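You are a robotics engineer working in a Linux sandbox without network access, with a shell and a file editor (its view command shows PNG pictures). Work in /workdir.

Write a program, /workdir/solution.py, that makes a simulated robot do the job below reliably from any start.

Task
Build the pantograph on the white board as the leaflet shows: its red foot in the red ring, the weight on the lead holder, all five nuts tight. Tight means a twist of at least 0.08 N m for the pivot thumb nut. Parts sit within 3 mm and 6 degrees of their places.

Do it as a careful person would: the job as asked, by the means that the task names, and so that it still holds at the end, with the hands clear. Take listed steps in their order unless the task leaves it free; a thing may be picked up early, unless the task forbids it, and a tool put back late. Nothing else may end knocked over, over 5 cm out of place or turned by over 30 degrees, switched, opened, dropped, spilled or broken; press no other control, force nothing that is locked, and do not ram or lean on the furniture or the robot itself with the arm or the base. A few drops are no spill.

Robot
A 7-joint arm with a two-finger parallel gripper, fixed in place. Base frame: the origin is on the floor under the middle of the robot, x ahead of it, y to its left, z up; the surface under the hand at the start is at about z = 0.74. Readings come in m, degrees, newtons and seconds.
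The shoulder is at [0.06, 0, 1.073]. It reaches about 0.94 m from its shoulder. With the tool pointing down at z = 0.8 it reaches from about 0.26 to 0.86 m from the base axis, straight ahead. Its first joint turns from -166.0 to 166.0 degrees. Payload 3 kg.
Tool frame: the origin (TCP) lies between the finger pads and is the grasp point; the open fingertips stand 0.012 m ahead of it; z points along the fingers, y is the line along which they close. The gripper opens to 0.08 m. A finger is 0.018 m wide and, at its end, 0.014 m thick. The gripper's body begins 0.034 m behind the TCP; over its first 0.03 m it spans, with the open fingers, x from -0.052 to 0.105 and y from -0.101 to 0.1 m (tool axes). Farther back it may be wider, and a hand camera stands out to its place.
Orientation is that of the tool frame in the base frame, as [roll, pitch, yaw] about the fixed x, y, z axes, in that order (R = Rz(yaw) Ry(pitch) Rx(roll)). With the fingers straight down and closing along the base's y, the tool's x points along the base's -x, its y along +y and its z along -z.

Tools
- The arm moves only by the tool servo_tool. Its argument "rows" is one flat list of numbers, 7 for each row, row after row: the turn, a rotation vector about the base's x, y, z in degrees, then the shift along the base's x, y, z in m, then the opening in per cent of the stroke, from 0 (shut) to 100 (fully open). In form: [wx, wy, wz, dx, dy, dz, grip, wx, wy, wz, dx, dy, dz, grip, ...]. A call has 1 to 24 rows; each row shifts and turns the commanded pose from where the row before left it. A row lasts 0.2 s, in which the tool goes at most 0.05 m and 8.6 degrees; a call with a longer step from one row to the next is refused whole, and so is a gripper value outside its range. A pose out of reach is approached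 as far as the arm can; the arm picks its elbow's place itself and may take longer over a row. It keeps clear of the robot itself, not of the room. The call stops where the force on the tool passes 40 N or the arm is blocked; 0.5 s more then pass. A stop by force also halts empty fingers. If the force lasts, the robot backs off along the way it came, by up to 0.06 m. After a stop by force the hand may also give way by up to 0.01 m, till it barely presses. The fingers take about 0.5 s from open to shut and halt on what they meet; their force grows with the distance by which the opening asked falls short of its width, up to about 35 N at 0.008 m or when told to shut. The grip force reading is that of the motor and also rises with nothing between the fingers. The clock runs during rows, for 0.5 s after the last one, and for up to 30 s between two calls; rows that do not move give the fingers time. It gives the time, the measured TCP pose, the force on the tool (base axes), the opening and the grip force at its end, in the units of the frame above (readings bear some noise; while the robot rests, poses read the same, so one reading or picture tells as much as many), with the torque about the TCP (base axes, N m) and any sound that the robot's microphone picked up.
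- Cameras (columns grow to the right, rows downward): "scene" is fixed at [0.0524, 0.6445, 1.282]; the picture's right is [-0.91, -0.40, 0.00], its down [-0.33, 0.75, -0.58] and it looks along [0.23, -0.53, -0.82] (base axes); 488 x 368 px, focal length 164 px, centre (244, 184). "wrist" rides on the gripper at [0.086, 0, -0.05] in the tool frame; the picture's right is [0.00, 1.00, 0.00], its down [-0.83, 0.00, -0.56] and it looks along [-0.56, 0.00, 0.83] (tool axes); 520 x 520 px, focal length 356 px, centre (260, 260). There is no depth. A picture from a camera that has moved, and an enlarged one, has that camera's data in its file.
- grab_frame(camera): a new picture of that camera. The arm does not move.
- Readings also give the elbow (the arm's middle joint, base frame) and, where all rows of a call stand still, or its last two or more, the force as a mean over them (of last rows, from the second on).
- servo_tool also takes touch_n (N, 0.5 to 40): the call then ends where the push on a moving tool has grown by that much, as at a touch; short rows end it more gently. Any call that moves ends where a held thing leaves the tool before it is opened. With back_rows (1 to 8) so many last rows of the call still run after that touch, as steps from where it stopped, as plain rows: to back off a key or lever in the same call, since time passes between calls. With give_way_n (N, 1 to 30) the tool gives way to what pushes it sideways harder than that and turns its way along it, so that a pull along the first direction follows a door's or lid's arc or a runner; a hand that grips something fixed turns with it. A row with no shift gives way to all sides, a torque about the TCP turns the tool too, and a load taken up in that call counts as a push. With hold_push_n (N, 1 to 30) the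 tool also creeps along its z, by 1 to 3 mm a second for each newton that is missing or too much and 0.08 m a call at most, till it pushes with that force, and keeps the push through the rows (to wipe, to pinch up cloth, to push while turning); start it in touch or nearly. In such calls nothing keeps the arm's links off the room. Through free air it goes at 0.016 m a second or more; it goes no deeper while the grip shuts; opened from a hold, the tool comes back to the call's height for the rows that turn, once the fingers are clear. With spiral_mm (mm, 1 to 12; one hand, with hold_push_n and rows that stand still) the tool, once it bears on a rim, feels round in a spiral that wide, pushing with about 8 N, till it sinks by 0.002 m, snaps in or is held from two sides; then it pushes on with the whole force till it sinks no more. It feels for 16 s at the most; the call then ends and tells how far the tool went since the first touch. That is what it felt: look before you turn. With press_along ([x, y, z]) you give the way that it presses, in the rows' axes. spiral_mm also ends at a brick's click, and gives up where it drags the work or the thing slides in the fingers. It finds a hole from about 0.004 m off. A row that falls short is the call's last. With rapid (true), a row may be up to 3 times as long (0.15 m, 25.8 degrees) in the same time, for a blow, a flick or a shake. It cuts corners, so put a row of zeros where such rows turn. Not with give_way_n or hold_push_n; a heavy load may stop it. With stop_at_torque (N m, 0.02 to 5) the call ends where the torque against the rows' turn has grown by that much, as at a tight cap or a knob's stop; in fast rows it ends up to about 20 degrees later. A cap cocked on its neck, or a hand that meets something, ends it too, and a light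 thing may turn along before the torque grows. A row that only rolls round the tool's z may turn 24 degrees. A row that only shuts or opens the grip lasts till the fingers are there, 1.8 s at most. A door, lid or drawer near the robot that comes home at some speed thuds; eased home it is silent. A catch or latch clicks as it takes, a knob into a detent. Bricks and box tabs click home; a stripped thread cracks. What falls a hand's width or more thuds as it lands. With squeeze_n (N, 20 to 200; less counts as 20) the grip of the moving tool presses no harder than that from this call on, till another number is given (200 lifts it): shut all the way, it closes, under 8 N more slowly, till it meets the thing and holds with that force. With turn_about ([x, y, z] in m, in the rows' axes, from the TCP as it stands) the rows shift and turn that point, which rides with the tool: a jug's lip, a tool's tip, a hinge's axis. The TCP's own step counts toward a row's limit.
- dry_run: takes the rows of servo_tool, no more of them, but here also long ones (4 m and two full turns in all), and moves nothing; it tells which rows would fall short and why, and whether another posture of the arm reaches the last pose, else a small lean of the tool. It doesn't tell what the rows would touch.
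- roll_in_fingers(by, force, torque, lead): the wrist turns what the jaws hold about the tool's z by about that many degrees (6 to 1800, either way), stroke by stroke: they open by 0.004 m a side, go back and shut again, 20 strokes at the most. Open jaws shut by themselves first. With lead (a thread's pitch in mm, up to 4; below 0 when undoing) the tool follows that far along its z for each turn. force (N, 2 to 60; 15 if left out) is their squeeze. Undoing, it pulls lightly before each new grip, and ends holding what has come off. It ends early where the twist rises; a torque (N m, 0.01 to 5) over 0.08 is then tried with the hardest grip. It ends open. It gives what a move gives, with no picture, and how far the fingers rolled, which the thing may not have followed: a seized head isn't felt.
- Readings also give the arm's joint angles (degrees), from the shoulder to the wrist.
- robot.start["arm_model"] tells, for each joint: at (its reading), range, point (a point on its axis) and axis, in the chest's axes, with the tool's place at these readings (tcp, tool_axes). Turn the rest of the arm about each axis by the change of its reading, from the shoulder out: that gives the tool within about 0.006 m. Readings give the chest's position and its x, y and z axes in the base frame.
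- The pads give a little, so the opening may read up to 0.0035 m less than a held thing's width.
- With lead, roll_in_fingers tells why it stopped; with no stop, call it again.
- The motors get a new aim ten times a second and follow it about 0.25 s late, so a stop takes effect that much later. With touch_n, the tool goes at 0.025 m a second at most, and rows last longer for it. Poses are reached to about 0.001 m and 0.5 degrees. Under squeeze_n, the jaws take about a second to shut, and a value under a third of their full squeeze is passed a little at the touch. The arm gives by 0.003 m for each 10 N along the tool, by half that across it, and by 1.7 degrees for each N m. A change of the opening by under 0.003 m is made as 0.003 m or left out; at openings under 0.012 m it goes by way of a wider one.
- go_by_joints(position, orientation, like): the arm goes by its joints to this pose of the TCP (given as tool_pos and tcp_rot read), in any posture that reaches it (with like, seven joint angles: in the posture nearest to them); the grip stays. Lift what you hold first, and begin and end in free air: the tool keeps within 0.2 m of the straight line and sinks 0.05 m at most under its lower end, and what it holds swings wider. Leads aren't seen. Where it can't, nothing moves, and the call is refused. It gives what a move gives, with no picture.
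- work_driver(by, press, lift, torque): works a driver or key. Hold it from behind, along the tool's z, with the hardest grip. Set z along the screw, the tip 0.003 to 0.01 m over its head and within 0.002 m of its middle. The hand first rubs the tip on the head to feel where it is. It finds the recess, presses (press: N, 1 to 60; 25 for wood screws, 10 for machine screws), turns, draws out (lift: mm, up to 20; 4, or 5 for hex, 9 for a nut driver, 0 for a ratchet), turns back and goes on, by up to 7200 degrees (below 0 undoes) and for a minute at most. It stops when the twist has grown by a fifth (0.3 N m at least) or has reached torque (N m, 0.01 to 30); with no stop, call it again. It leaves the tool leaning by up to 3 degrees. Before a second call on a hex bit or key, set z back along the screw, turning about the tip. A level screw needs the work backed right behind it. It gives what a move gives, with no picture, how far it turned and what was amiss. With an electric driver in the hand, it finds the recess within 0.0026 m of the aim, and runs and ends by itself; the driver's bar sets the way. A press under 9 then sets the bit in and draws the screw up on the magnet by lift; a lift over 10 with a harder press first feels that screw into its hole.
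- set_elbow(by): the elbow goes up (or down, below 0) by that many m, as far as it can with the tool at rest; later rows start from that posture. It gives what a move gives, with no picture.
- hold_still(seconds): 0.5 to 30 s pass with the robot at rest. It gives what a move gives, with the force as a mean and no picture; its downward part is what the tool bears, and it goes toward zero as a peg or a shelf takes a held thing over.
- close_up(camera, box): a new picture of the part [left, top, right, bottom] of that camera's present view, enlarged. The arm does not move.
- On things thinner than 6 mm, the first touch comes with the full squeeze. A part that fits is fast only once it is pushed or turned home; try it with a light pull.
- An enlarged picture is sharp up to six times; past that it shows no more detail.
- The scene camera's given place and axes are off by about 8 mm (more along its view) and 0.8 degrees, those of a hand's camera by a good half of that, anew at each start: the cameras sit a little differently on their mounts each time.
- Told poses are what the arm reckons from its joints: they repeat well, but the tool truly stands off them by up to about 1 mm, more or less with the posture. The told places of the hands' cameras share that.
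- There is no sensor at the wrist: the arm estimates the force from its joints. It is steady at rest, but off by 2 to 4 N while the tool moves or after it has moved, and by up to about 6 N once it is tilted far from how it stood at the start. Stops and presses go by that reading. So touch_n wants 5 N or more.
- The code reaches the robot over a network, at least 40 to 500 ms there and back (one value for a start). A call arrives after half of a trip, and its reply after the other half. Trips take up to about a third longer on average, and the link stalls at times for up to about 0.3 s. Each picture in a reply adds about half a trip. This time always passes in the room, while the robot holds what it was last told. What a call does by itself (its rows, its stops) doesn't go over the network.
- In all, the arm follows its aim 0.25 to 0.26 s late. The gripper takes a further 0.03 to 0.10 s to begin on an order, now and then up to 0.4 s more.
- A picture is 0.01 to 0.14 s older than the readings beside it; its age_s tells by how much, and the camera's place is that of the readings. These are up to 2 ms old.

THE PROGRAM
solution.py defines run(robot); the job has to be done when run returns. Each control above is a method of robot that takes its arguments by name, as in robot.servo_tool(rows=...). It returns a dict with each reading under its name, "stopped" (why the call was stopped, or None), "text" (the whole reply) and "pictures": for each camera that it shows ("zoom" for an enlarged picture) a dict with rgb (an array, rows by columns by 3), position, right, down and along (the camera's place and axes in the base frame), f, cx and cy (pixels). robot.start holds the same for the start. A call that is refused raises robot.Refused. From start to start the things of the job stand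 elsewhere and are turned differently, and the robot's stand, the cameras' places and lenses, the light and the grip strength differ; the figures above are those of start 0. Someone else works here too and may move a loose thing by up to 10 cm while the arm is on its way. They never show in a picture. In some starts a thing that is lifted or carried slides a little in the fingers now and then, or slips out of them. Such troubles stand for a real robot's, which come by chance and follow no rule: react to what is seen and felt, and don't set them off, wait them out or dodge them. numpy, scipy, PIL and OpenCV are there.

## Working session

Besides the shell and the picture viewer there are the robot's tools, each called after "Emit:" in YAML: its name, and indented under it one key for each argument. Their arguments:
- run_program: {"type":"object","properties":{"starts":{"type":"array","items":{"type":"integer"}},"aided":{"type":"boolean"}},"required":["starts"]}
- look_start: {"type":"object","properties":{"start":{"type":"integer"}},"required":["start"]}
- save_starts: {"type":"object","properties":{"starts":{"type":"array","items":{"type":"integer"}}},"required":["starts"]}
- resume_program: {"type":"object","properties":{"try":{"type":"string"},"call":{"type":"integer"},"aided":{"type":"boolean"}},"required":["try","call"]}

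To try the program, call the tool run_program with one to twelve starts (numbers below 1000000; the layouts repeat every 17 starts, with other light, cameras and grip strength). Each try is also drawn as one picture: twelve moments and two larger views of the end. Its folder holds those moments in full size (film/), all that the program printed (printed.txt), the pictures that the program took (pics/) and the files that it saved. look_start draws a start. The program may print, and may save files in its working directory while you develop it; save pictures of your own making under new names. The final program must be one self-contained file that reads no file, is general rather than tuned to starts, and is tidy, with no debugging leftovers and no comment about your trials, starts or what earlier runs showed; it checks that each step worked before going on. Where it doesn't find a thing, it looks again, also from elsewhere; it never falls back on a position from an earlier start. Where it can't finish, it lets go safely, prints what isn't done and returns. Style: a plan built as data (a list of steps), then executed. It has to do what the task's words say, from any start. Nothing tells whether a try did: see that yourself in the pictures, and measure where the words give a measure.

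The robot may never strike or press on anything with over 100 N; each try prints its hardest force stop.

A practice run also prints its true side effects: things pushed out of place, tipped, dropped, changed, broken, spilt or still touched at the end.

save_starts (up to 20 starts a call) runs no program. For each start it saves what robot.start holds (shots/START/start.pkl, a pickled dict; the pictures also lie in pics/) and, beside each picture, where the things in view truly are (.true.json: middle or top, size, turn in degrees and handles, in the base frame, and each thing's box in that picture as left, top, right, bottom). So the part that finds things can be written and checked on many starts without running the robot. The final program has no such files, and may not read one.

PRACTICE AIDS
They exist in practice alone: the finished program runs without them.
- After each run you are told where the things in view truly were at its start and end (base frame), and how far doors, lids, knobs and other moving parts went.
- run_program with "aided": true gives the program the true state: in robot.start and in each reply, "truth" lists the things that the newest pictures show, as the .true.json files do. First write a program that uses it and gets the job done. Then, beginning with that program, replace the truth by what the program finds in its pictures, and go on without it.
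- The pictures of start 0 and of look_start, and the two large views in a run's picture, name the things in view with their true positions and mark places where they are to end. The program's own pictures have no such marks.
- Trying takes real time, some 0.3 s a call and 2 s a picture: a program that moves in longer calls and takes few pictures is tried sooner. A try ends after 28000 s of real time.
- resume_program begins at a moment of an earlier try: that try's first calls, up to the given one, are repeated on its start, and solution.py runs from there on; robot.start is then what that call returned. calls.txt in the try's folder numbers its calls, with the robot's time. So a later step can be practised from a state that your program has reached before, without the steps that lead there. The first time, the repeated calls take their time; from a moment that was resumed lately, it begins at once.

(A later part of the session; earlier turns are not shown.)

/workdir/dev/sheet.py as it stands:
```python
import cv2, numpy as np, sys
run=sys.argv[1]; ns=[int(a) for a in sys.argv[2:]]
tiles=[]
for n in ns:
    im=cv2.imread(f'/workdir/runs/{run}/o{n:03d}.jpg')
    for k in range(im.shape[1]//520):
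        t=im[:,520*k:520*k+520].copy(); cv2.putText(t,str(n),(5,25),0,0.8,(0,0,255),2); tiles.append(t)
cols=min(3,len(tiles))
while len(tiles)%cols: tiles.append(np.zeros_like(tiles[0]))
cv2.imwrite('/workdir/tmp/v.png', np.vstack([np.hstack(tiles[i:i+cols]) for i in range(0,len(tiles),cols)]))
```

Emit:
resume_program:
  try: "020_start37"
  call: 451
  aided: true

```text
start 37: the program ran to its end; ended at 1119 s after 49 calls; force stops 0; side effects: pivot nut is still touched; picture: runs/023_start37/film.png
truly, at the start (base frame, m): long pale bar middle [0.291, 0.501, 0.765], turned -138.0 degrees; short pale bar middle [0.172, 0.513, 0.765], turned 39.0 degrees; nylon washer middle [0.127, 0.559, 0.759], turned -45.0 degrees; nylon washer middle [0.17, 0.601, 0.759], turned -45.0 degrees; nylon washer middle [0.212, 0.644, 0.759], turned -45.0 degrees; long dark bar middle [0.626, 0.166, 0.769], turned -141.0 degrees; short dark bar middle [0.654, 0.096, 0.764], turned 45.0 degrees; lead holder middle [0.329, 0.661, 0.789], turned -45.0 degrees; ring weight middle [0.767, 0.209, 0.755], turned -45.0 degrees; pivot thumb nut middle [0.744, 0.118, 0.755], turned 19.0 degrees; pivot thumb nut middle [0.74, 0.282, 0.755], turned 174.0 degrees; pivot thumb nut middle [0.618, -0.026, 0.751], turned 19.0 degrees; pivot thumb nut middle [0.728, 0.17, 0.755], turned -30.0 degrees
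truly, at the end (base frame, m): long pale bar middle [0.432, 0.425, 0.775], turned 3.0 degrees; short pale bar middle [0.481, 0.309, 0.775], turned 3.0 degrees; nylon washer middle [0.552, 0.431, 0.776], turned 175.0 degrees; long dark bar middle [0.541, 0.311, 0.778], turned -95.0 degrees; short dark bar middle [0.427, 0.365, 0.782], turned 84.0 degrees; lead holder middle [0.329, 0.661, 0.789], turned -45.0 degrees; pivot thumb nut middle [0.552, 0.431, 0.792], turned 64.0 degrees; pivot thumb nut middle [0.312, 0.417, 0.78], turned 91.0 degrees; white drawing board middle [0.474, 0.36, 0.764], turned -45.0 degrees; pantograph kit board middle [0.474, 0.361, 0.76], turned -45.0 degrees; pantograph leaflet middle [0.669, 0.615, 0.873], turned -48.0 degrees
F [0.4, -1.2, 0.5] Tz 0.06 w 0.0347 0.1 ([0.551, 0.432, 0.791], -156.0) 
fwd 1066.8 [0.55, 0.4317, 0.7984] -9.4 q 13.5 -109.2 F [0.3, -1.1, 1.3] Tz -0.12 w 0.0218 17.5 ([0.55, 0.431, 0.791], -166.0) stopped in row 3: the torque grew by the amount asked; the c
back 1069.0 [0.5508, 0.4312, 0.798] 1.4 q 11.9 -119.0 F [1.3, -1.2, 0.4] Tz 0.04 w 0.0347 0.0 ([0.55, 0.432, 0.791], -166.0) 
slow 0.1 20 1071.9 [0.551, 0.4312, 0.7979] -10.1 q 13.7 -108.6 F [-1.2, -0.3, -0.2] Tz -0.17 w 0.0218 18.1 ([0.551, 0.431, 0.791], -167.0) stopped in row 6: the torque grew by the amount asked; the c
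open 1073.8 [0.5511, 0.431, 0.798] -10.1 q 13.7 -108.6 F [-1.0, -0.8, -0.1] Tz -0.12 w 0.0347 0.2  
slow 0.15 200 1077.2 [0.551, 0.4315, 0.7978] -7.7 q 13.3 -110.8 F [0.7, 0.3, -0.2] Tz -0.08 w 0.0215 33.1 ([0.551, 0.432, 0.791], -167.0) stopped in row 4: the torque grew by the amount asked; the c
open 1079.1 [0.551, 0.4314, 0.7978] -7.7 q 13.3 -110.8 F [0.9, -0.5, -0.3] Tz 0.04 w 0.0355 0.1  
slow 0.2 200 1082.6 [0.5512, 0.4313, 0.7977] -10.1 q 13.7 -108.6 F [0.0, 0.2, 0.5] Tz -0.05 w 0.0218 32.9 ([0.551, 0.431, 0.791], -166.0) stopped in row 6: the torque grew by the amount asked; the c
open 1084.7 [0.5516, 0.4312, 0.7975] -10.1 q 13.7 -108.6 F [0.5, -0.5, -0.1] Tz 0.01 w 0.0355 0.1  
slow 0.3 200 1088.3 [0.5518, 0.4307, 0.7975] -12.2 q 14.0 -106.7 F [1.1, -0.6, -1.1] Tz 0.14 w 0.0218 32.4 ([0.551, 0.431, 0.791], -168.0) stopped in row 7: the torque grew by the amount asked; the c
open 1090.2 [0.5519, 0.4307, 0.7975] -12.2 q 14.0 -106.7 F [1.3, -0.5, -1.0] Tz 0.02 w 0.0359 0.0  
slow 2 200 1095.8 [0.5518, 0.4298, 0.7975] -57.0 q 20.7 -67.0 F [-0.1, -1.8, -1.0] Tz 0.37 w 0.0218 33.0 ([0.551, 0.432, 0.791], -167.0) 
open 1097.6 [0.5521, 0.4306, 0.798] -58.0 q 20.9 -66.1 F [0.8, 0.3, -0.8] Tz -0.1 w 0.0359 0.1  
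slow 2 20 1104.3 [0.552, 0.4302, 0.798] -58.4 q 20.8 -65.7 F [2.2, -1.7, 0.5] Tz 0.21 w 0.0222 18.4 ([0.551, 0.433, 0.791], -167.0) 
open 1106.2 [0.5518, 0.4305, 0.798] -58.8 q 20.9 -65.3 F [0.7, -1.3, 0.7] Tz -0.07 w 0.0351 0.1  
free fwd 1111.5 [0.5516, 0.4304, 0.7973] 121.3 q 51.1 92.0 F [-0.2, -1.1, 0.8] Tz -0.04 w 0.0351 0.0 ([0.551, 0.433, 0.791], -167.0) 
undo 1115.9 [0.5497, 0.4311, 0.7987] 1.7 q 11.4 -118.9 F [-3.6, -0.9, 2.7] Tz -0.11 w 0.0215 33.6 ([0.552, 0.431, 0.792], 70.0) 
slow 1118.1 [0.5496, 0.4312, 0.7987] -3.8 q 12.3 -113.9 F [1.4, -1.4, 0.4] Tz -0.07 w 0.0215 33.0 ([0.552, 0.431, 0.792], 64.0) stopped in row 4: the torque grew by the amount asked; the c
```

```bash
cd /workdir && head -10 runs/023_start37/printed.txt | cut -c1-220
```

```text
start 1036.1 [0.5504, 0.4316, 0.7986] 89.2 q 58.8 118.9 F [-0.4, -1.3, -0.1] Tz -0.15 w 0.0371 0.0 ([0.551, 0.431, 0.793], 51.0) 
back 1040.5 [0.55, 0.4306, 0.7984] -0.1 q 12.3 -117.3 F [2.5, -0.6, -1.3] Tz 0.09 w 0.0343 0.1 ([0.551, 0.431, 0.793], 51.0) 
fwd 1045.8 [0.5504, 0.431, 0.7986] 119.3 q 53.1 92.6 F [0.0, -0.2, -0.6] Tz 0.04 w 0.023 18.8 ([0.551, 0.432, 0.792], 171.0) 
back 1049.9 [0.5504, 0.4306, 0.7988] 0.3 q 12.0 -117.7 F [0.9, -1.7, 1.6] Tz 0.09 w 0.0351 0.0 ([0.551, 0.432, 0.792], 171.0) 
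fwd 1054.6 [0.5504, 0.4306, 0.7983] 119.6 q 52.7 92.5 F [1.7, -1.6, -0.8] Tz -0.05 w 0.023 18.6 ([0.551, 0.431, 0.792], -69.0) 
back 1058.5 [0.5497, 0.4309, 0.7989] 1.0 q 12.8 -118.5 F [0.3, -0.2, 1.0] Tz -0.01 w 0.0351 0.0 ([0.551, 0.431, 0.792], -69.0) 
fwd 1061.9 [0.5498, 0.4316, 0.7984] -88.5 q 26.7 -39.4 F [1.4, -0.5, 0.8] Tz 0.05 w 0.0218 19.9 ([0.551, 0.431, 0.791], -156.0) stopped in row 7: the torque grew by the amount asked; the c
back 1064.4 [0.5504, 0.4306, 0.7984] 1.4 q 11.9 -118.9 F [0.4, -1.2, 0.5] Tz 0.06 w 0.0347 0.1 ([0.551, 0.432, 0.791], -156.0) 
fwd 1066.8 [0.55, 0.4317, 0.7984] -9.4 q 13.5 -109.2 F [0.3, -1.1, 1.3] Tz -0.12 w 0.0218 17.5 ([0.55, 0.431, 0.791], -166.0) stopped in row 3: the torque grew by the amount asked; the c
back 1069.0 [0.5508, 0.4312, 0.798] 1.4 q 11.9 -119.0 F [1.3, -1.2, 0.4] Tz 0.04 w 0.0347 0.0 ([0.55, 0.432, 0.791], -166.0) 
```

```bash
cd /workdir
cat > solution.py <<'EOF'
import numpy as np
def show(tag, r):
    print(tag, r['t'], r['tool_pos'], r['tcp_rot'], r['joint angles'], r['elbow'][2], (r.get('stopped') or '')[:80])
def run(robot):
    r = robot.start
    show('start', r)
    def reset(r):
        p = r['tool_pos']; az = np.degrees(np.arctan2(p[1], p[0]-0.06))
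        try:
            r = robot.go_by_joints(position=p, orientation=r['tcp_rot'], like=[az, 20, 0, 110, 0, 60, r['joint angles'][6]])
            show('joints', r); print(r['text'][-200:].replace('\n', ' | '))
        except robot.Refused as e:
            print('refused', e)
        return r
    r = reset(r)
    r = robot.servo_tool(rows=[0,0,0,-0.03,0.02,0.015,100]*6); show('moved', r)
    r = reset(r)
    r = robot.servo_tool(rows=[0,0,0,0.02,0,-0.025,100]*6); show('moved', r)
    for by in (-0.03, 0.2, -0.06, 0.2, 0.2):
        r = robot.set_elbow(by=by); show(f'elbow {by}', r)
    t = [robot.hold_still(seconds=0.5)['ft_torque'][2] for _ in range(8)]
    print(t)
    t = [robot.grab_frame(camera='wrist').get('ft_torque') for _ in range(3)]
    print(t)
EOF
```

```text
(no output)
```

Emit:
resume_program:
  try: "020_start38"
  call: 122

```text
start 38: the program ran to its end; ended at 270 s after 20 calls; force stops 0; side effects: none; picture: runs/024_start38/film.png
truly, at the start (base frame, m): long pale bar middle [0.191, 0.502, 0.765], turned 45.0 degrees; short pale bar middle [0.081, 0.476, 0.765], turned -154.0 degrees; nylon washer middle [0.021, 0.523, 0.759], turned -45.0 degrees; nylon washer middle [0.064, 0.566, 0.759], turned -45.0 degrees; nylon washer middle [0.106, 0.608, 0.759], turned -45.0 degrees; nylon washer middle [0.148, 0.651, 0.759], turned -45.0 degrees; long dark bar middle [0.545, 0.149, 0.769], turned 45.0 degrees; short dark bar middle [0.548, 0.06, 0.764], turned 45.0 degrees; lead holder middle [0.223, 0.626, 0.789], turned -45.0 degrees; ring weight middle [0.606, 0.043, 0.755], turned 103.0 degrees; pivot thumb nut middle [0.555, -0.032, 0.755], turned -45.0 degrees; pivot thumb nut middle [0.726, 0.172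, 0.755], turned 14.0 degrees; pivot thumb nut middle [0.658, 0.1, 0.755], turned -56.0 degrees; pivot thumb nut middle [0.485, -0.042, 0.748], turned 147.0 degrees; pivot thumb nut middle [0.635, 0.137, 0.755], turned 139.0 degrees; white drawing board middle [0.368, 0.325, 0.764], turned -45.0 degrees
truly, at the end (base frame, m): long pale bar middle [0.325, 0.392, 0.775], turned 5.0 degrees; short pale bar middle [0.139, 0.403, 0.778], turned 166.0 degrees; nylon washer middle [0.021, 0.523, 0.759], turned -45.0 degrees; nylon washer middle [0.064, 0.566, 0.759], turned -45.0 degrees; nylon washer middle [0.106, 0.608, 0.759], turned -45.0 degrees; nylon washer middle [0.148, 0.651, 0.759], turned -45.0 degrees; long dark bar middle [0.545, 0.149, 0.769], turned 45.0 degrees; short dark bar middle [0.548, 0.06, 0.764], turned 45.0 degrees; lead holder middle [0.223, 0.626, 0.789], turned -45.0 degrees; ring weight middle [0.606, 0.043, 0.755], turned 103.0 degrees; pivot thumb nut middle [0.726, 0.172, 0.755], turned 14.0 degrees; pivot thumb nut middle [0.658, 0.1, 0.755], turned -56.0 degrees; pivot thumb nut middle [0.485, -0.042, 0.748], turned 147.0 degrees; pivot thumb nut middle [0.635, 0.137, 0.755], turned 139.0 degrees; pantograph leaflet middle [0.596, 0.55, 0.873], turned -42.0 degrees; white drawing board middle [0.368, 0.325, 0.764], turned -45.0 degrees
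start 238.6 [0.6548, 0.1624, 0.9914] [179.7, -28.4, -121.0] [158.7, -46.6, -119.7, 83.2, -48.7, 101.3, -16.0] 1.2601 
joints 243.9 [0.6549, 0.1625, 0.9916] [179.8, -28.5, -121.1] [32.2, 30.9, -14.5, 86.3, -10.6, 85.9, -37.7] 1.303 
 0.1 | joint angles: [32.2, 30.9, -14.5, 86.3, -10.6, 85.9, -37.7] | elbow: [0.266, 0.1058, 1.303] | chest position: [-0.0001, -0.0001, 1.073] | chest axes: [[1.0, 0.0, 0.0], [0.0, 1.0, 0.0], [0.0, 0.0, 1.0]]
moved 246.0 [0.4746, 0.2827, 1.0814] [-179.9, -28.4, -121.2] [44.4, 8.4, -6.5, 104.1, -8.9, 94.2, -19.5] 1.3743 
joints 247.1 [0.4747, 0.2832, 1.0812] [179.8, -28.4, -121.0] [50.2, 8.7, -12.6, 104.0, -8.1, 94.1, -20.4] 1.373 
oint angles: [50.2, 8.7, -12.6, 104.0, -8.1, 94.1, -20.4] | elbow: [0.155, 0.0863, 1.373] | chest position: [-0.0001, -0.0001, 1.073] | chest axes: [[1.0, -0.0001, 0.0], [0.0001, 1.0, 0.0], [0.0, 0.0, 1.0]]
moved 249.3 [0.5945, 0.2826, 0.9311] [-179.9, -28.4, -121.2] [42.2, 34.3, -12.8, 89.2, -6.2, 82.3, -26.7] 1.2891 
elbow -0.03 251.1 [0.5944, 0.2826, 0.9309] [-179.9, -28.3, -121.1] [69.1, 44.7, -48.6, 88.9, 15.8, 83.7, -41.0] 1.2589 
elbow 0.2 252.7 [0.5948, 0.2821, 0.9313] [-179.8, -28.4, -121.2] [52.8, 36.4, -26.2, 89.3, 0.9, 82.0, -31.4] 1.283 
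elbow -0.06 254.6 [0.5942, 0.283, 0.9311] [180.0, -28.3, -121.1] [77.8, 54.9, -63.5, 88.0, 28.8, 87.8, -49.0] 1.225 
elbow 0.2 256.8 [0.5949, 0.2823, 0.9312] [-179.8, -28.4, -121.2] [41.2, 34.2, -11.6, 89.2, -7.0, 82.3, -26.2] 1.2889 
elbow 0.2 257.9 [0.5948, 0.2824, 0.9311] [-179.8, -28.3, -121.2] [41.3, 34.2, -11.6, 89.2, -6.9, 82.3, -26.3] 1.2889 
[-0.02, 0.0, -0.02, -0.01, 0.0, 0.0, -0.01, -0.01]
[None, None, None]
```

```bash
cd /workdir && cp tmp/solution_020.py solution.py; for s in 35 36 39 42 44 45; do echo == $s; grep -v '^   #' runs/020_start$s/trace.txt | awk '/STEP short dark/{f=1} /STEP nut/{f=0} f' | grep -E "seat |in hand|TROUBLE" | cut -c1-150 | head -5; done; for s in 35 36 45; do grep -E "aside|registered" runs/020_start$s/trace.txt | tr '\n' ';'; echo; done
```

```text
== 35
090 in hand short dark bar fit 0.94 at [ 315.2 -120.3   21.1] yaw 90.03 tilt 0.9 d [-0.07  0.01  0.58] [-0.02 -0.07 -0.32] ERR [ 0.6 -0.5  0.8] yaw 0.
091 seat stud with its washer fit 0.75 at [-78.   16.9   0. ] yaw 0.00 tilt 0.0 d [-0.5   0.23  0.03] [-0. -0.  0.]
092 seat stud with its washer fit 0.68 at [  0.4 -75.    1. ] yaw 0.00 tilt 0.0 d [0.39 0.02 1.01] [-0.01 -0.03 -0.  ]
093 in hand short dark bar fit 0.93 at [ -0.  -74.5  43.2] yaw 130.65 tilt 0.3 d [-0.05  0.12  0.18] [0.1  0.11 0.08] ERR [0.4 0.  0.8] yaw -0.37 tilt
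094 in hand short dark bar fit 0.79 at [  0.9 -74.4  19.6] yaw 130.40 tilt 0.5 d [ 0.02 -0.08  0.39] [-0.1  -0.28 -0.09] ERR [ 0.5 -0.8  1.5] yaw 0.38
== 36
089 in hand short dark bar fit 0.95 at [313.7   1.3  20.8] yaw -90.03 tilt 0.9 d [-0.38 -0.84 -0.13] [ 0.02 -0.25  0.14] ERR [-1.   0.1  1.1] yaw -0.1
090 seat stud with its washer fit 0.22 at [-84.2  10.    0. ] yaw -0.00 tilt 0.0 d [-6.69 -6.66  0.03] [-0.01  0.01 -0.  ]
TROUBLE the stud with its washer is not seen in its place
096 in hand short dark bar fit 0.92 at [313.9   1.6  20.1] yaw -89.85 tilt 0.4 d [-0.44 -0.8   0.21] [-0.02 -0.33 -0.32] ERR [-1.3  0.4  1.1] yaw -0.2
097 seat stud with its washer fit 0.41 at [-78.2  17.2   0. ] yaw 0.00 tilt 0.0 d [-0.68  0.6   0.01] [0. 0. 0.]
== 39
079 in hand short dark bar fit 0.94 at [314.4  -0.5  20.3] yaw -90.27 tilt 0.9 d [-0.13 -0.14  0.12] [ 0.15 -0.43  0.32] ERR [-0.4 -0.4  1.7] yaw -0.3
080 seat stud with its washer fit 0.10 at [-82.8  10.3   0. ] yaw -0.00 tilt 0.0 d [-5.27 -6.32  0.01] [ 0. -0. -0.]
TROUBLE the stud with its washer is not seen in its place
090 in hand short dark bar fit 0.95 at [314.2   0.8  21.2] yaw -89.79 tilt 1.1 d [-0.16 -0.31  0.77] [ 0.01 -0.16  0.02] ERR [-0.3 -0.4  1.4] yaw 0.11
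091 seat stud with its washer fit 0.11 at [-82.6   9.8   0. ] yaw 0.00 tilt 0.0 d [-5.06 -6.78  0.  ] [ 0. -0.  0.]
== 42
115 in hand short dark bar fit 0.94 at [ 313.9 -118.7   21.4] yaw 89.42 tilt 0.2 d [-1.58  0.62  0.93] [ 0.64 -0.83 -0.58] ERR [-0.9  0.4  1. ] yaw 0.
116 seat stud with its washer fit 0.11 at [-81.9  10.1   0. ] yaw -0.00 tilt 0.0 d [-4.41 -6.48  0.01] [-0.  0. -0.]
TROUBLE the stud with its washer is not seen in its place
126 in hand short dark bar fit 0.90 at [ 314.8 -118.6   20.9] yaw 90.43 tilt 0.8 d [0.38 0.49 1.11] [-0.02 -0.01 -0.03] ERR [-0.1  0.   0.4] yaw 0.36 
127 seat stud with its washer fit 0.14 at [-79.8  10.4  -0. ] yaw -0.00 tilt 0.0 d [-2.31 -6.19 -0.01] [-0.  0. -0.]
== 44
099 in hand short dark bar fit 0.95 at [ 314.2 -119.6   22. ] yaw 89.99 tilt 0.3 d [ 0.21  0.51 -0.19] [ 0.01  0.22 -0.42] ERR [-0.5 -0.3  1.9] yaw -0
100 seat stud with its washer fit 0.09 at [-76.1  12.2  -0. ] yaw -0.00 tilt 0.0 d [ 1.38 -4.42 -0.04] [ 0.  0. -0.]
TROUBLE the stud with its washer is not seen in its place
106 in hand short dark bar fit 0.92 at [ 315.6 -119.8   21.6] yaw 89.90 tilt 0.7 d [0.55 0.45 0.4 ] [ 0.05  0.1  -0.28] ERR [-0.6  0.1  2.5] yaw -0.29
107 seat stud with its washer fit 0.15 at [-81.1  10.4  -0. ] yaw -0.00 tilt 0.0 d [-3.64 -6.26 -0.  ] [-0.  0. -0.]
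== 45
083 in hand short dark bar fit 0.95 at [315.7  -1.9  21.3] yaw -90.93 tilt 0.2 d [ 0.49 -1.53  0.5 ] [ 0.03  0.45 -0.83] ERR [-1.   1.2  1.1] yaw 0.38
084 seat stud with its washer fit 0.22 at [-81.7  10.6   0. ] yaw -0.00 tilt 0.0 d [-4.23 -6.01  0.01] [-0.  0. -0.]
TROUBLE the stud with its washer is not seen in its place
094 in hand short dark bar fit 0.90 at [ 314.4 -121.7   20.9] yaw 89.47 tilt 0.4 d [0.11 1.39 0.79] [-0.06  0.84  0.07] ERR [-1.   1.1  1.6] yaw -0.27
095 seat stud with its washer fit 0.10 at [-82.3  10.8   0. ] yaw -0.00 tilt 0.0 d [-4.85 -5.77  0.02] [-0.01  0.   -0.  ]
registered 0.18 [ 0.33  0.45 -0.  ];aside [0.99 1.53];registered 0.18 [-0.17 -0.06 -0.  ];aside [1.33 0.19];registered 0.12 [ 0.46 -0.47  0.  ];aside [4.28 3.19 1.57 1.22];registered 0.18 [-1.16  1.3  -0.  ];aside [4.12 4.37 0.72 0.74];registered 0.2 [0.21 0.07 0.  ];aside [0.91 0.61 1.08 0.83];registered 0.11 [-0.13 -0.05  0.  ];aside [0.6  0.62 0.68 1.34];
registered 0.19 [ 0.68  0.36 -0.  ];aside [0.21 0.41];registered 0.31 [-0.36 -0.03 -0.  ];aside [0.44 0.37 1.16];registered 0.12 [ 0.56  0.06 -0.  ];aside [4.73 5.8  1.35 1.17];registered 0.12 [0.09 0.03 0.  ];aside [1.   0.62 0.4  0.56];registered 0.14 [-0.2  -0.23  0.  ];aside [0.81 0.74 0.18 0.49];
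registered 0.14 [-0.31  0.63 -0.  ];aside [1.78 1.85];registered 0.16 [ 0.1  -0.06 -0.  ];aside [0.75 1.78];registered 0.1 [ 0.38  0.92 -0.  ];aside [0.59 0.52 2.36];registered 0.13 [ 0.07 -0.25 -0.  ];aside [0.61 0.31 0.81];registered 0.13 [-0.14 -0.14 -0.  ];aside [0.58 0.41 0.78];registered 0.05 [ 0.1  -1.09 -0.  ];aside [3.95 5.22 1.38 1.76];registered 0.12 [ 0.14  0.43 -0.  ];aside [0.59 1.01 0.99 0.27];registered 0.07 [-0.06 -0.57 -0.  ];aside [0.6  0.48 1.18 0.72];
```

```bash
cd /workdir && python3 dev/sheet.py 020_start39 80 && cp tmp/v.png tmp/v1.png && python3 dev/sheet.py 020_start35 91 && python3 - <<'EOF'
import cv2, numpy as np
a=cv2.imread('/workdir/tmp/v1.png'); b=cv2.imread('/workdir/tmp/v.png')
cv2.imwrite('/workdir/tmp/v.png', cv2.resize(np.vstack([a,b]),None,fx=.8,fy=.8,interpolation=cv2.INTER_AREA))
EOF
```

```text
(no output)
```

View /workdir/tmp/v.png

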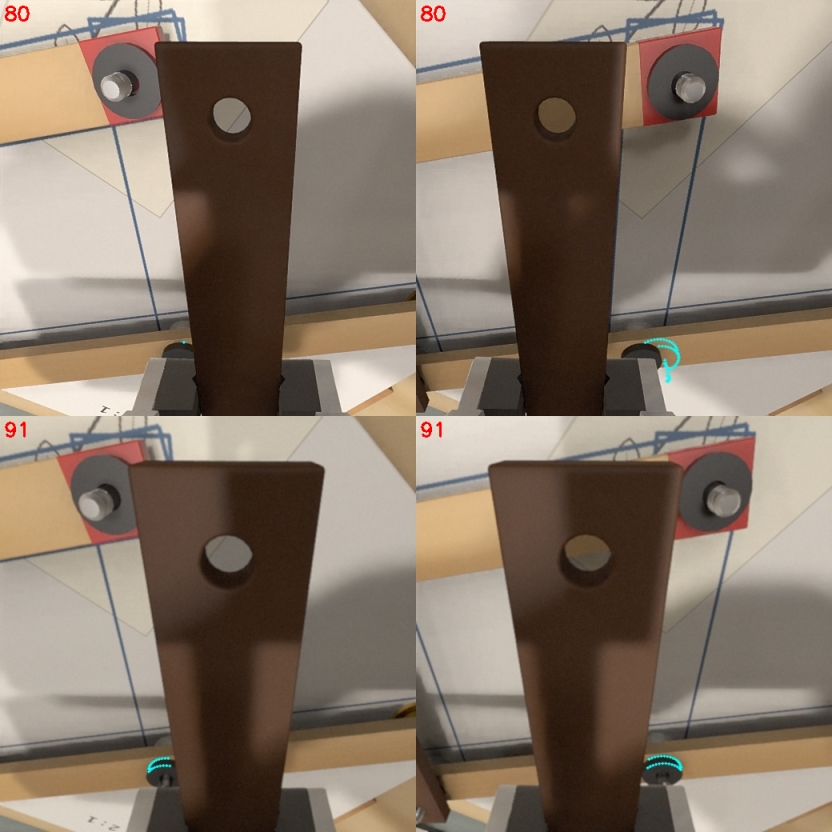

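```bash
cd /workdir && for s in 45 35; do grep -v '^   #' runs/020_start$s/trace.txt | awk '/STEP bars straight/{f=1} /STEP lead/{f=0} f' | grep -E "bar fit|aside|regis" | sed -E 's/ d \[.*ERR/ ERR/' | cut -c1-120 | head -13; done; grep -v '^   #' runs/020_start45/trace.txt | awk '/STEP lead/{f=1} f' | grep -v review | cut -c1-170
```

```text
registered 0.05 [ 0.1  -1.09 -0.  ]
150 review long pale bar fit 0.79 at [-154.9  -73.9    8. ] yaw 48.67 tilt 0.1 ERR [-1.8  0.8  0.1] yaw 0.13 tilt 0
151 review short pale bar fit 0.92 at [  0.3 -75.2   8. ] yaw 47.43 tilt 0.4 ERR [-1.5  0.5 -0.4] yaw -0.11 tilt 0
152 review long dark bar fit 0.92 at [  4.2 105.4  19. ] yaw -49.92 tilt 0.3 ERR [-1.6  0.8  0.2] yaw 0.54 tilt 0
153 review short dark bar fit 0.84 at [  0.7 -74.8  19. ] yaw 129.68 tilt 0.6 ERR [-1.5  1.6  0.2] yaw 0.14 tilt 0
aside [3.95 5.22 1.38 1.76]
159 before grasp long pale bar fit 0.94 at [-155.3  -73.6    8. ] yaw 48.39 tilt 0.1 ERR [-1.7  0.7  0.2] yaw -0.15 tilt
registered 0.12 [ 0.14  0.43 -0.  ]
160 review long pale bar fit 0.81 at [-155.1  -74.2    8. ] yaw 49.75 tilt 0.1 ERR [-2.1  1.2  0.2] yaw 0.01 tilt 0
161 review short pale bar fit 0.89 at [ -0.8 -74.4   8. ] yaw 49.65 tilt 0.4 ERR [-2.2  1.1 -0.5] yaw -0.08 tilt 0
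162 review long dark bar fit 0.89 at [ -0.1 107.9  19. ] yaw -49.46 tilt 0.3 ERR [-1.5  0.6  0.2] yaw 0.80 tilt 0
163 review short dark bar fit 0.92 at [ -0.1 -74.4  19. ] yaw 130.32 tilt 0.6 ERR [-1.4  0.7  0.2] yaw 0.59 tilt 0
aside [0.59 1.01 0.99 0.27]
registered 0.12 [ 0.46 -0.47  0.  ]
139 review long pale bar fit 0.79 at [-154.8  -74.5    8. ] yaw 48.70 tilt 0.2 ERR [ 0.4  0.3 -0.7] yaw -0.37 tilt 0
140 review short pale bar fit 0.90 at [  0.4 -76.    8. ] yaw 48.67 tilt 0.2 ERR [-0.1 -0.5 -0.1] yaw 0.61 tilt 0
141 review long dark bar fit 0.86 at [  4.5 105.4  18.9] yaw -50.03 tilt 0.6 ERR [ 2.2 -1.  -0.8] yaw -0.10 tilt 0
142 review short dark bar fit 0.90 at [  0.9 -75.9  19. ] yaw 129.69 tilt 0.3 ERR [ 0.6 -0.3  1. ] yaw -0.37 tilt 0
aside [4.28 3.19 1.57 1.22]
148 before grasp long pale bar fit 0.90 at [-154.2  -75.     8. ] yaw 48.96 tilt 0.2 ERR [ 0.6  0.1 -0.7] yaw -0.10 tilt
registered 0.18 [-1.16  1.3  -0.  ]
149 review long pale bar fit 0.78 at [-154.2  -75.     8. ] yaw 50.91 tilt 0.2 ERR [ 0.4  0.  -0.7] yaw -0.14 tilt 0
150 review short pale bar fit 0.88 at [ -1.  -74.6   8. ] yaw 51.36 tilt 0.2 ERR [ 0.2 -1.  -0.1] yaw -0.68 tilt 0
151 review long dark bar fit 0.83 at [ -2.4 110.   19.1] yaw -49.46 tilt 0.7 ERR [ 1.1 -0.2 -0.6] yaw 0.49 tilt 0
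152 review short dark bar fit 0.87 at [  1.3 -75.6  19. ] yaw 130.16 tilt 0.3 ERR [ 2.4 -2.   1. ] yaw 0.11 tilt 0
aside [4.12 4.37 0.72 0.74]
STEP lead holder in the sleeve
169 inspect lead holder fit 0.71 at [-315.1  112.6  -11.1] yaw -0.00 tilt 0.8 ERR [-2.1  0.9 -0.8] tilt 0
170 before grasp lead holder fit 0.75 at [-315.3  111.1  -10.9] yaw -0.00 tilt 0.7 d [-0.23 -1.41  0.26] [-0.13 -0.12 -0.  ] ERR [-2.3 -0.5 -0.5] tilt 0
171 in hand lead holder fit 0.84 at [-315.7  109.5   35.8] yaw 120.16 tilt 1.3 d [-0.66  1.42  1.08] [-0.06  1.2   0.  ] ERR [-2.4 -0.7  1.1] tilt 0
172 seat sleeve fit 0.97 at [155.3 -74.7   0.9] yaw 0.00 tilt 0.2 d [0.23 0.4  0.94] [-0.17 -0.17 -0.  ]
173 in hand lead holder fit 0.81 at [156.3 -74.   48.6] yaw 74.79 tilt 0.7 d [ 0.19 -0.08  0.04] [-0.17 -0.5  -0.  ] ERR [-1.4  1.1  2. ] tilt 1
hover miss [-0.07 -0.1  39.33] [ 0.08 -0.05 -0.21]
lowered 1.0
174 seated lead holder fit 0.74 at [156.  -74.4   1. ] yaw 75.00 tilt 0.5 d [ 0.79 -0.5   1.03] [-0.19  0.46 -0.  ] ERR [-0.8  0.7  1.4] tilt 0
STEP weight on the lead holder
175 inspect weight fit 0.66 at [319.4  54.7 -10. ] yaw -0.00 tilt 0.0 ERR [-0.6  1.5  0.4] tilt 0
176 before grasp weight fit 0.93 at [318.8  53.8  -9.7] yaw -0.00 tilt 0.0 d [-0.57 -0.82  0.35] [ 0.02 -0.03 -0.  ] ERR [-1.1  0.7  0.7] tilt 0
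177 in hand weight fit 0.94 at [318.4  53.8   8. ] yaw 120.08 tilt 0.2 d [ 0.29  1.32 -0.86] [-0.11 -0.06 -0.  ] ERR [-1.5  0.7  1.4] tilt 0
178 seat lead holder's top fit 0.79 at [155.8 -74.5   0.9] yaw -0.00 tilt 0.3 d [0.43 0.43 0.86] [ 0.04 -0.29  0.  ]
179 in hand weight fit 0.89 at [155.7 -74.4  92.5] yaw 119.92 tilt 0.2 d [-0.02  0.01  0.  ] [ 0.03  0.04 -0.  ] ERR [-1.7 -0.3  0.9] tilt 1
hover miss [ 0.22 -0.04 25.49] [-0.24  0.03 -0.08]
lowered 1.0
180 seated weight fit 0.91 at [155.8 -74.   58.3] yaw 120.00 tilt 0.7 d [ 0.39 -0.66  0.77] [ 0.36  0.54 -0.  ] ERR [-1.6  0.2  0.6] tilt 1
STEP everything in its place
registered 0.07 [-0.06 -0.57 -0.  ]
aside [0.6  0.48 1.18 0.72]
```

```bash
cd /workdir && echo == 40; grep -B7 -m1 "passed its limit" runs/020_start40/trace.txt | sed -E 's/ T \[.*w / w /' | cut -c1-230;  grep -v '^   #' runs/020_start40/trace.txt | grep -B9 -m1 "passed its limit" | cut -c1-160; echo == 41; grep -v '^   #' runs/020_start41/trace.txt | grep -B8 -m1 "no room" | cut -c1-160; echo == 43;  grep -v '^   #' runs/020_start43/trace.txt | awk '/STEP washer on the red/{f=1} f' | cut -c1-160 | head -22
```

```text
== 40
   # 229 377.4 servo_tool {'rows': 1} [-74.   19.2  58.5] h44.7 l38.0 F [-3.0, -1.6, -1.1] w 0.0168 39.8 q7 23.7 
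   # 230 378.4 servo_tool {'rows': 1} [-74.6  18.8  48.9] h44.7 l38.0 F [-2.5, -1.2, 0.6] w 0.0168 39.8 q7 23.5 
042 in hand washer fit 0.99 at [-78.2  15.9  43.5] yaw 44.67 tilt 0.1 d [-0.08 -0.    0.23] [ 0.08  0.23 -0.  ] ERR [-0.4  0.3  0.4] tilt 1
TROUBLE the washer has slid in the fingers
STEP washer on the left stud
   # 232 381.1 servo_tool {'rows': 7} [-74.2  18.9 109.8] h44.7 l38.0 F [-0.5, -0.6, -0.9] w 0.0168 40.5 q7 25.6 
   # 233 385.3 servo_tool {'rows': 15} [-371.4   74.2  104.9] h-3.1 l87.7 F [-4.4, -4.9, -1.2] w 0.0168 39.7 q7 25.4 
   # 234 387.0 servo_tool {'rows': 6} [-373.3   77.6   75.4] h-3.1 l83.6 F [-5.0, -4.3, -0.6] w the measured one
037 review short pale bar fit 0.87 at [  0.3 -74.8   8. ] yaw 49.87 tilt 0.4 d [0.33 0.07 0.41] [-0.03 -0.4   0.1 ] ERR [-0.6 -0.7 -0.2] yaw -0.10 tilt 0
aside [0.78 0.17]
038 inspect washer fit 0.74 at [-378.4   73.9   -3.7] yaw 4.89 tilt 50.0 ERR [-0.  -0.8 -0.5] tilt 51
039 before grasp washer fit 0.96 at [-378.3   74.    -3.6] yaw 4.90 tilt 50.0 d [-0.02  0.07  0.12] [ 0.    0.03 -0.  ] ERR [ 0.1 -0.7 -0.4] tilt 51
040 in hand washer fit 0.94 at [-378.2   73.8   15.7] yaw 170.82 tilt 50.2 d [0.59 0.37 0.65] [ 0.07 -0.24  0.  ] ERR [-0.5 -0.2 -0.1] tilt 50
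041 seat stud fit 0.86 at [-77.4  16.3   0.8] yaw 0.00 tilt 0.1 d [ 0.05 -0.33  0.79] [-0.06 -0.09 -0.  ]
042 in hand washer fit 0.99 at [-78.2  15.9  43.5] yaw 44.67 tilt 0.1 d [-0.08 -0.    0.23] [ 0.08  0.23 -0.  ] ERR [-0.4  0.3  0.4] tilt 1
TROUBLE the washer has slid in the fingers
STEP washer on the left stud
TROUBLE the hand did not get there: stopped in row 5: the force on the tool passed its limit at 60 N (the readings are from after the stop); the commanded pose 
== 41
TROUBLE the washer has slid in the fingers
STEP washer on the top stud
registered 0.15 [ 0.08  0.03 -0.  ]
036 review long pale bar fit 0.80 at [-155.2  -75.1    8. ] yaw 49.86 tilt 0.1 d [-0.2   0.24  0.11] [ 0.05 -0.03  0.09] ERR [ 0.4 -0.4 -0.8] yaw -0.16 tilt 0
037 review short pale bar fit 0.79 at [  0.3 -74.2   8. ] yaw 49.52 tilt 0.6 d [ 0.8   0.08 -0.3 ] [-0.53  0.29 -0.25] ERR [ 0.  -0.3 -1.2] yaw -0.50 tilt 0
038 review washer fit 0.99 at [-78.4  16.7  14.9] yaw -135.27 tilt 0.0 d [-0.9   0.08 -0.08] [   0.04   -0.03 -135.27] ERR [-0.2 -0.3 -0.5] tilt 0
aside [0.42 0.31]
039 inspect washer fit 0.92 at [-408.7   84.1  -10. ] yaw 0.00 tilt 0.0 ERR [ 0.4 -0.7 -0.4] tilt 180
TROUBLE the hand has no room to take the washer
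== 43
STEP washer on the red stud
036 inspect washer fit 0.69 at [-384.8  -43.    -4.5] yaw -0.86 tilt 13.9 ERR [ 1.1  0.9 -2.3] tilt 0
037 before grasp washer fit 0.56 at [-385.1  -45.7   -4.8] yaw -0.85 tilt 13.9 d [-0.36 -2.65  0.17] [-0.01  0.01 -0.  ] ERR [ 0.8 -1.7 -2.6] tilt 0
038 in hand washer fit 0.97 at [-384.3  -45.2   15.8] yaw -137.39 tilt 1.5 d [-1.46  0.48  3.15] [  1.36 -13.61   0.2 ] ERR [ 1.2 -0.2  1. ] tilt 2
039 seat stud fit 0.83 at [ -0.2 -75.1   0.2] yaw -0.00 tilt 0.1 d [-0.18 -0.07  0.23] [-0.02  0.09 -0.  ]
040 in hand washer fit 0.94 at [ -0.4 -74.9  42.6] yaw -135.01 tilt 0.8 d [-0.   -0.09  0.02] [ 0.59  0.22 -0.  ] ERR [ 1.1 -1.2  0.9] tilt 2
TROUBLE the washer has slid in the fingers
STEP washer on the red stud
041 inspect washer fit 0.78 at [-388.2  -50.4   -3. ] yaw -9.74 tilt 50.3 ERR [0.8 0.4 0.5] tilt 50
042 before grasp washer fit 0.95 at [-387.9  -50.2   -2.7] yaw -9.72 tilt 50.3 d [ 0.33  0.33 -0.04] [-0.01  0.02 -0.  ] ERR [1.1 0.6 0.8] tilt 50
043 in hand washer fit 0.95 at [-387.5  -49.6   14.6] yaw 60.35 tilt 49.0 d [0.32 0.39 0.22] [ 0.    1.28 -0.  ] ERR [0.9 0.4 0.1] tilt 49
044 seat stud fit 0.00 at [ -6.4 -81.4   0. ] yaw 0.00 tilt 0.0 d [-6.4 -6.4  0. ] [0. 0. 0.]
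TROUBLE the stud is not seen in its place
STEP washer on the red stud
TROUBLE there is no free way for the hand
STEP washer on the red stud
TROUBLE there is no free way for the hand
STEP washer on the red stud
045 seat stud fit 0.00 at [ -6.4 -81.4   0. ] yaw 0.00 tilt 0.0 d [-6.4 -6.4  0. ] [0. 0. 0.]
TROUBLE the stud is not seen in its place
STEP washer on the red stud
TROUBLE there is no free way for the hand
```

```bash
cd /workdir && grep -A9 "^148 before" runs/020_start35/trace.txt | sed -E 's/ T \[.*w / w /; s/servo_tool//' | cut -c1-170; cat dev/src/c_board.py | sed -n 60,177p; cat dev/src/f_spot.py
```

```text
148 before grasp long pale bar fit 0.90 at [-154.2  -75.     8. ] yaw 48.96 tilt 0.2 d [ 0.   -0.23  0.04] [-0.   -0.02  0.27] ERR [ 0.6  0.1 -0.7] yaw -0.10 tilt 0
   # 613 1596.3  {'rows': 3} [-38.5  62.4  39.4] h50.0 l0.1 F [-0.4, 0.5, 0.9] w 0.0416 0.0 q7 30.3 
   # 614 1597.4  {'rows': 1} [-38.4  62.8  27.8] h50.0 l0.0 F [-0.5, 1.9, 3.0] w 0.0416 0.0 q7 30.1 
   # 615 1599.2  {'rows': 5, 'touch_n': 8} [-38.4  62.3  14. ] h50.0 l0.0 F [1.5, 0.1, 1.9] w 0.0416 0.0 q7 30.0 
   # 616 1600.5  {'rows': 1} [-38.3  62.3  14.1] h50.0 l0.1 F [-0.1, 0.5, 3.7] w 0.0211 26.2 q7 30.0 
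   # 617 1601.8  {'rows': 1} [-39.   62.6  13.4] h50.1 l0.1 F [1.4, 0.3, 0.7] w 0.0421 0.1 q7 30.0 
   # 618 1603.6  {'rows': 5} [-39.1  62.1  58.8] h50.1 l0.1 F [0.0, -0.2, 0.4] w 0.0421 0.1 q7 30.6 
   # 619 1604.8  {'rows': 1} [-39.1  62.2  58.8] h50.1 l0.1 F [0.0, -0.4, 0.8] w 0.0799 0.0 q7 30.6 
   # 620 1607.4  {'rows': 8} [  4.8  29.7 239.7] h82.0 l29.7 F [0.4, 1.7, -0.2] w 0.0799 0.0 q7 -1.2 
registered 0.18 [-1.16  1.3  -0.  ]
        cell = np.unravel_index(score.argmax(), score.shape)
        if score[cell] > best[0]:
            best = (float(score[cell]), flat_pose(grid[cell], 0.0, yaw))
    return best


def image_normals(view, points, directions):
    pixels = view.project(points)
    along = unit(view.project(points + 0.1 * directions) - pixels)
    return pixels, along, np.stack([-along[:, 1], along[:, 0]], -1)


def peak_offsets(profiles, index):
    """Parabolic refinement of one peak in each row."""
    rows, index = np.arange(len(index)), index.clip(1, profiles.shape[1] - 2)
    before, at, after = (profiles[rows, index + k] for k in (-1, 0, 1))
    return index + np.clip(0.5 * (before - after) / np.minimum(before - 2 * at + after, -1e-9), -1, 1)


def find_lines(view, points, directions, reach):
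    """For each point of the outline: whether a thin dark line is near it, where, and its normal."""
    pixels, along, normals = image_normals(view, points, directions)
    offsets = np.arange(-reach - 4, reach + 4.01, 0.25)
    across = pixels[:, None] + offsets[None, :, None] * normals[:, None]
    red = np.ascontiguousarray(view.log[..., 0])
    profiles = cv2.GaussianBlur(sum(sample(red, across + k * along[:, None]) for k in (-1, 0, 1)) / 3, (0, 1), 2.5)
    before, at, after = profiles[:, :-32], profiles[:, 16:-16], profiles[:, 32:]
    depth = (before + after) / 2 - at
    index = depth.argmax(1)
    found = (np.minimum(before, after) - at)[np.arange(len(index)), index] > 0.05
    offset = offsets[16] + 0.25 * peak_offsets(depth, index)
    return found & view.sees(points, 8) & ~view.behind_blockers(points), pixels + offset[:, None] * normals, normals


def calibrate(arm, views, reaches, height_doubt=0.01):
    """Fits the board's pose and the camera's mounting error to the views. Returns the median miss."""
    points, directions = outline_samples()
    first_kit, first_correction = arm.kit, arm.correction
    prior = np.array([30, 30, height_doubt, 10] + ([8] * 3 + [1] * 3 if len(views) > 2 else [0.01] * 6))

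    def place(x):
        arm.kit = first_kit @ flat_pose(x[:2], x[2], x[3])
        arm.correction = first_correction @ pose(x[4:7], turn(x[7:]))
        for view in views:
            view.camera = inverse(arm.kit) @ view.told @ arm.correction
            view.tool = inverse(arm.kit) @ view.told @ inverse(arm.mount)

    def misses(x, seen):
        place(x)
        return np.concatenate([((view.project(points[ok]) - pixels[ok]) * normals[ok]).sum(1)
                               for view, (ok, pixels, normals) in zip(views, seen)] + [x / prior])

    x = np.zeros(10)
    for reach in reaches:
        place(x)
        seen = [find_lines(view, points, directions, reach) for view in views]
        fit = least_squares(misses, x, args=(seen,), loss="soft_l1", f_scale=0.4)
        x = fit.x
    place(x)
    if len(fit.fun) < 0.5 * sum(np.count_nonzero(~view.behind_blockers(points)) for view in views):
        return np.inf
    return float(np.median(np.abs(fit.fun)))


def find_board(arm):
    """Looks round over the table till the printed outline shows, then calibrates on it."""
    first = arm.outward(arm.tool[:3, 3])
    arm.grip(80.0)
    for swing in (None, 0, 30, -30, 60, -60, 90, -90):
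        if swing is not None:
            heading = float(np.clip(first + swing, -100, 100))
            place = SHOULDER * [1, 1, 0] + 420 * towards(heading) + 370 * UP
            here = arm.aim
            arm.move(pose([*here[:2, 3], max(here[2, 3], 340)], here[:3, :3]), pose(place, hand_rotation(heading, 12)))
        view = arm.photo()
        score, place = match_outline(view)
        print("outline", swing, round(score, 2), file=_log)  #DBG
        if score > 0.45:
            unknown = arm.kit
            arm.kit = arm.kit @ place
            if calibrate(arm, [view], (8, 5, 3)) < 1.5:
                break
            arm.kit = unknown
    else:
        raise Trouble("the drawing board was not found")
    outward = arm.outward([0, 0])
    for distance in (230, 270):
        views, mounts = [], []
        for target, heading, lean in CALIBRATION_VIEWS:
            arm.move(arm.looking([*target, 0], distance + 2 * lean, outward + heading, lean))
            views.append(arm.photo())
            mounts.append(inverse(tool_pose(arm.reply)) @ views[-1].told)
            if len(views) == 1:
                calibrate(arm, views, (10, 5, 3))
        mounts = np.array(mounts)
        arm.mount = pose(mounts[:, :3, 3].mean(0), Rotation.from_matrix(mounts[:, :3, :3]).mean().as_matrix())
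        if calibrate(arm, views, (16, 8, 4), 3.0) < 0.6:
            break
    else:
        raise Trouble("the camera could not be calibrated on the board")
    print("calibrated", arm.kit[:3, 3].round(2), round(bearing(arm.kit[:3, 0]), 2), arm.camera_in_tool[:3, 3].round(2), turn_of(arm.correction[:3, :3]).round(2), file=_log)  #DBG
    arm.opening = 30.0
    for spot in ((0, 15), (-120, 60)):
        level = pose([*spot, FINGERTIP], hand_rotation(outward))
        arm.move(raised(level, 60), raised(level, 25))
        arm.photo()
        arm.move(raised(level, 7), step=5)
        touched = arm.move(raised(level, -7), step=0.7, touch_n=6)
        height = arm.tool[2, 3] - FINGERTIP
        arm.move(raised(level, 60))
        if touched and abs(height) < 6:
            arm.kit = raised(arm.kit, height)
            miss = calibrate(arm, views, (8, 4, 3))
            print("touched", round(miss, 3), arm.kit[:3, 3].round(2), round(bearing(arm.kit[:3, 0]), 2), arm.camera_in_tool[:3, 3].round(2), turn_of(arm.correction[:3, :3]).round(2), file=_log)  #DBG
            return
    raise Trouble("the board was not felt where it was seen")


# ---------------------------------------------------------------------------------------------
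# Spotting parts in wide views
# ---------------------------------------------------------------------------------------------

SEARCH_LOW, SEARCH_HIGH = np.array([-520.0, -235.0]), np.array([520.0, 240.0])

# Log red over green, green over blue and green, against those of the tray, and their spreads.
COLOURS = {
    "pale": ((0.04, 0.04, -0.1), (0.08, 0.10, 0.7)),
    "dark": ((0.14, -0.06, -0.7), (0.06, 0.08, 0.45)),
    "brass": ((0.08, 0.65, -0.3), (0.15, 0.24, 0.9)),
    "grey": ((-0.11, -0.20, -0.4), (0.055, 0.08, 0.6)),
    "black": ((-0.14, -0.27, -1.4), (0.08, 0.10, 0.4)),
    "blue": ((-0.38, -0.78, -0.9), (0.22, 0.2, 0.7)),
    "red": ((0.8, -0.3, -0.9), (0.3, 0.25, 0.9)),
}


def tones(log):
    return np.stack([log[..., 0] - log[..., 1], log[..., 1] - log[..., 2], log[..., 1]], -1)


def tray_tone(views):
    """The colour of the bare tray, which all other colours are judged against."""
    points = np.concatenate([plane_grid((x, 0), (105, 160), TRAY_Z, 5).reshape(-1, 3) for x in (-320, 320)])
    seen = np.concatenate([tones(sample(v.log, v.project(points)[None])[0])[v.sees(points)] for v in views])
    return np.array([np.median(seen[:, 0]), np.median(seen[:, 1]), np.percentile(seen[:, 2], 70)])


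def likeness(log, colour, tone):
    middle, spread = COLOURS[colour]
    return np.exp(-0.5 * (((tones(log) - tone - middle) / spread) ** 2).sum(-1)).astype(np.float32)


def colour_at(views, points, colour, tone):
    """How like the colour these points are, in the view where they are most like it."""
    values = [likeness(sample(v.log, v.project(points)[None])[0], colour, tone)[v.sees(points)] for v in views]
    return max([float(v.mean()) for v in values if len(v) >= 3], default=0.0)


def overhead(views, shape, tone, step):
    """The views redrawn from above at the height of the shape's top: grid, likeness of colour and edge field."""
    z = TRAY_Z + shape.top
    coarse = plane_grid((SEARCH_LOW + SEARCH_HIGH) / 2, (SEARCH_HIGH - SEARCH_LOW) / 2, z, 10.0).reshape(-1, 3)
    covered = coarse[np.any([view.inside(view.project(coarse)) for view in views], 0)]
    low, high = covered[:, :2].min(0), covered[:, :2].max(0)
    grid = plane_grid((low + high) / 2, (high - low) / 2 + 10, z, step)
    layers, total = 0.0, 1e-6
    for view in views:
        log = sample(view.log, view.project(grid))
        shown = cv2.erode(view.sees(grid).astype(np.float32), np.ones((5, 5), np.uint8))
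        weight = (shown * unit(view.eye - grid)[..., 2] ** 8)[..., None].astype(np.float32)
        layers = layers + weight * np.dstack([likeness(log, shape.colour, tone), edge_field(colour_boost(log), 1.0)])
        total = total + weight
    layers = layers / total
    return grid, layers[..., 0].copy(), layers[..., 1:].copy()


def peaks(score, least, apart, most=12):
    score, found = score.copy(), []
    while len(found) < most and score.max() > least:
        row, column = np.unravel_index(score.argmax(), score.shape)
        found.append((float(score[row, column]), row, column))
        cv2.circle(score, (int(column), int(row)), int(apart), -1.0, -1)
    return found


def spot_round(views, shape, tone):
    """Scores and middles of what looks like this round part, by its colour and its rim."""
    grid, like, field = overhead(views, shape, tone, 1.0)
    radius = shape.width / 2
    x, y = np.meshgrid(*[np.arange(-24.0, 25.0)] * 2)
    distance = np.hypot(x, y) + 1e-6

    def mean_over(image, mask, weights=1.0):
        kernel = (mask * weights / mask.sum()).astype(np.float32)
        return cv2.filter2D(image, -1, kernel, borderType=cv2.BORDER_CONSTANT)

    score = (mean_over(like, (distance < radius - 1) & (distance > 0.4 * radius))
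             - mean_over(like, (distance > radius + 5) & (distance < radius + 9)))
    if shape is not HOLDER:
        wanted = doubled(np.dstack([x, y]) / distance[..., None])
        score += sum(mean_over(field[..., k], np.abs(distance - radius) < 0.8, wanted[..., k]) for k in (0, 1))
    return [(value, grid[row, column], 0.0) for value, row, column in peaks(score, 0.3, 1.5 * radius + 4)]


def spot_bar(views, shape, tone, step=1.5):
    """Scores, middles and bearings of what looks like this bar, by its four edges and its colour."""
    grid, like, field = overhead(views, shape, tone, step)
    length, half = (shape.slabs[-1][1] - shape.slabs[0][0]) / step, shape.width / 2 / step
    rows, columns = like.shape
    size = int(np.hypot(rows, columns))
    best, yaws = np.zeros(like.shape, np.float32), np.zeros(like.shape)
    for yaw in np.arange(0, 180, 180 / length * 1.5):
        warp = cv2.getRotationMatrix2D((columns / 2, rows / 2), yaw, 1.0)
        warp[:, 2] += ((size - columns) / 2, (size - rows) / 2)
        ends = cv2.warpAffine(field @ doubled(towards(yaw)).astype(np.float32), warp, (size, size))
        sides = cv2.blur(-ends, (int(length), 1))
        ends = cv2.blur(ends, (3, int(2 * half)))
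        sides = [np.roll(sides, round(k * half), 0) for k in (-1, 1)]
        ends = [np.roll(ends, round(k * length / 2), 1) for k in (-1, 1)]
        inner = cv2.blur(cv2.warpAffine(like, warp, (size, size)), (int(length), int(1.5 * half)))
        score = (0.4 * sum(sides) + 0.5 * np.minimum(*sides) + 0.3 * sum(ends)) * np.minimum(2 * inner, 1)
        score = cv2.warpAffine(score, warp, (columns, rows), flags=cv2.WARP_INVERSE_MAP | cv2.INTER_LINEAR)
        yaws[score > best] = yaw
        best = np.maximum(best, score)
    return [(value, grid[row, column], yaws[row, column]) for value, row, column in peaks(best, 0.35, 20, 5)]
```

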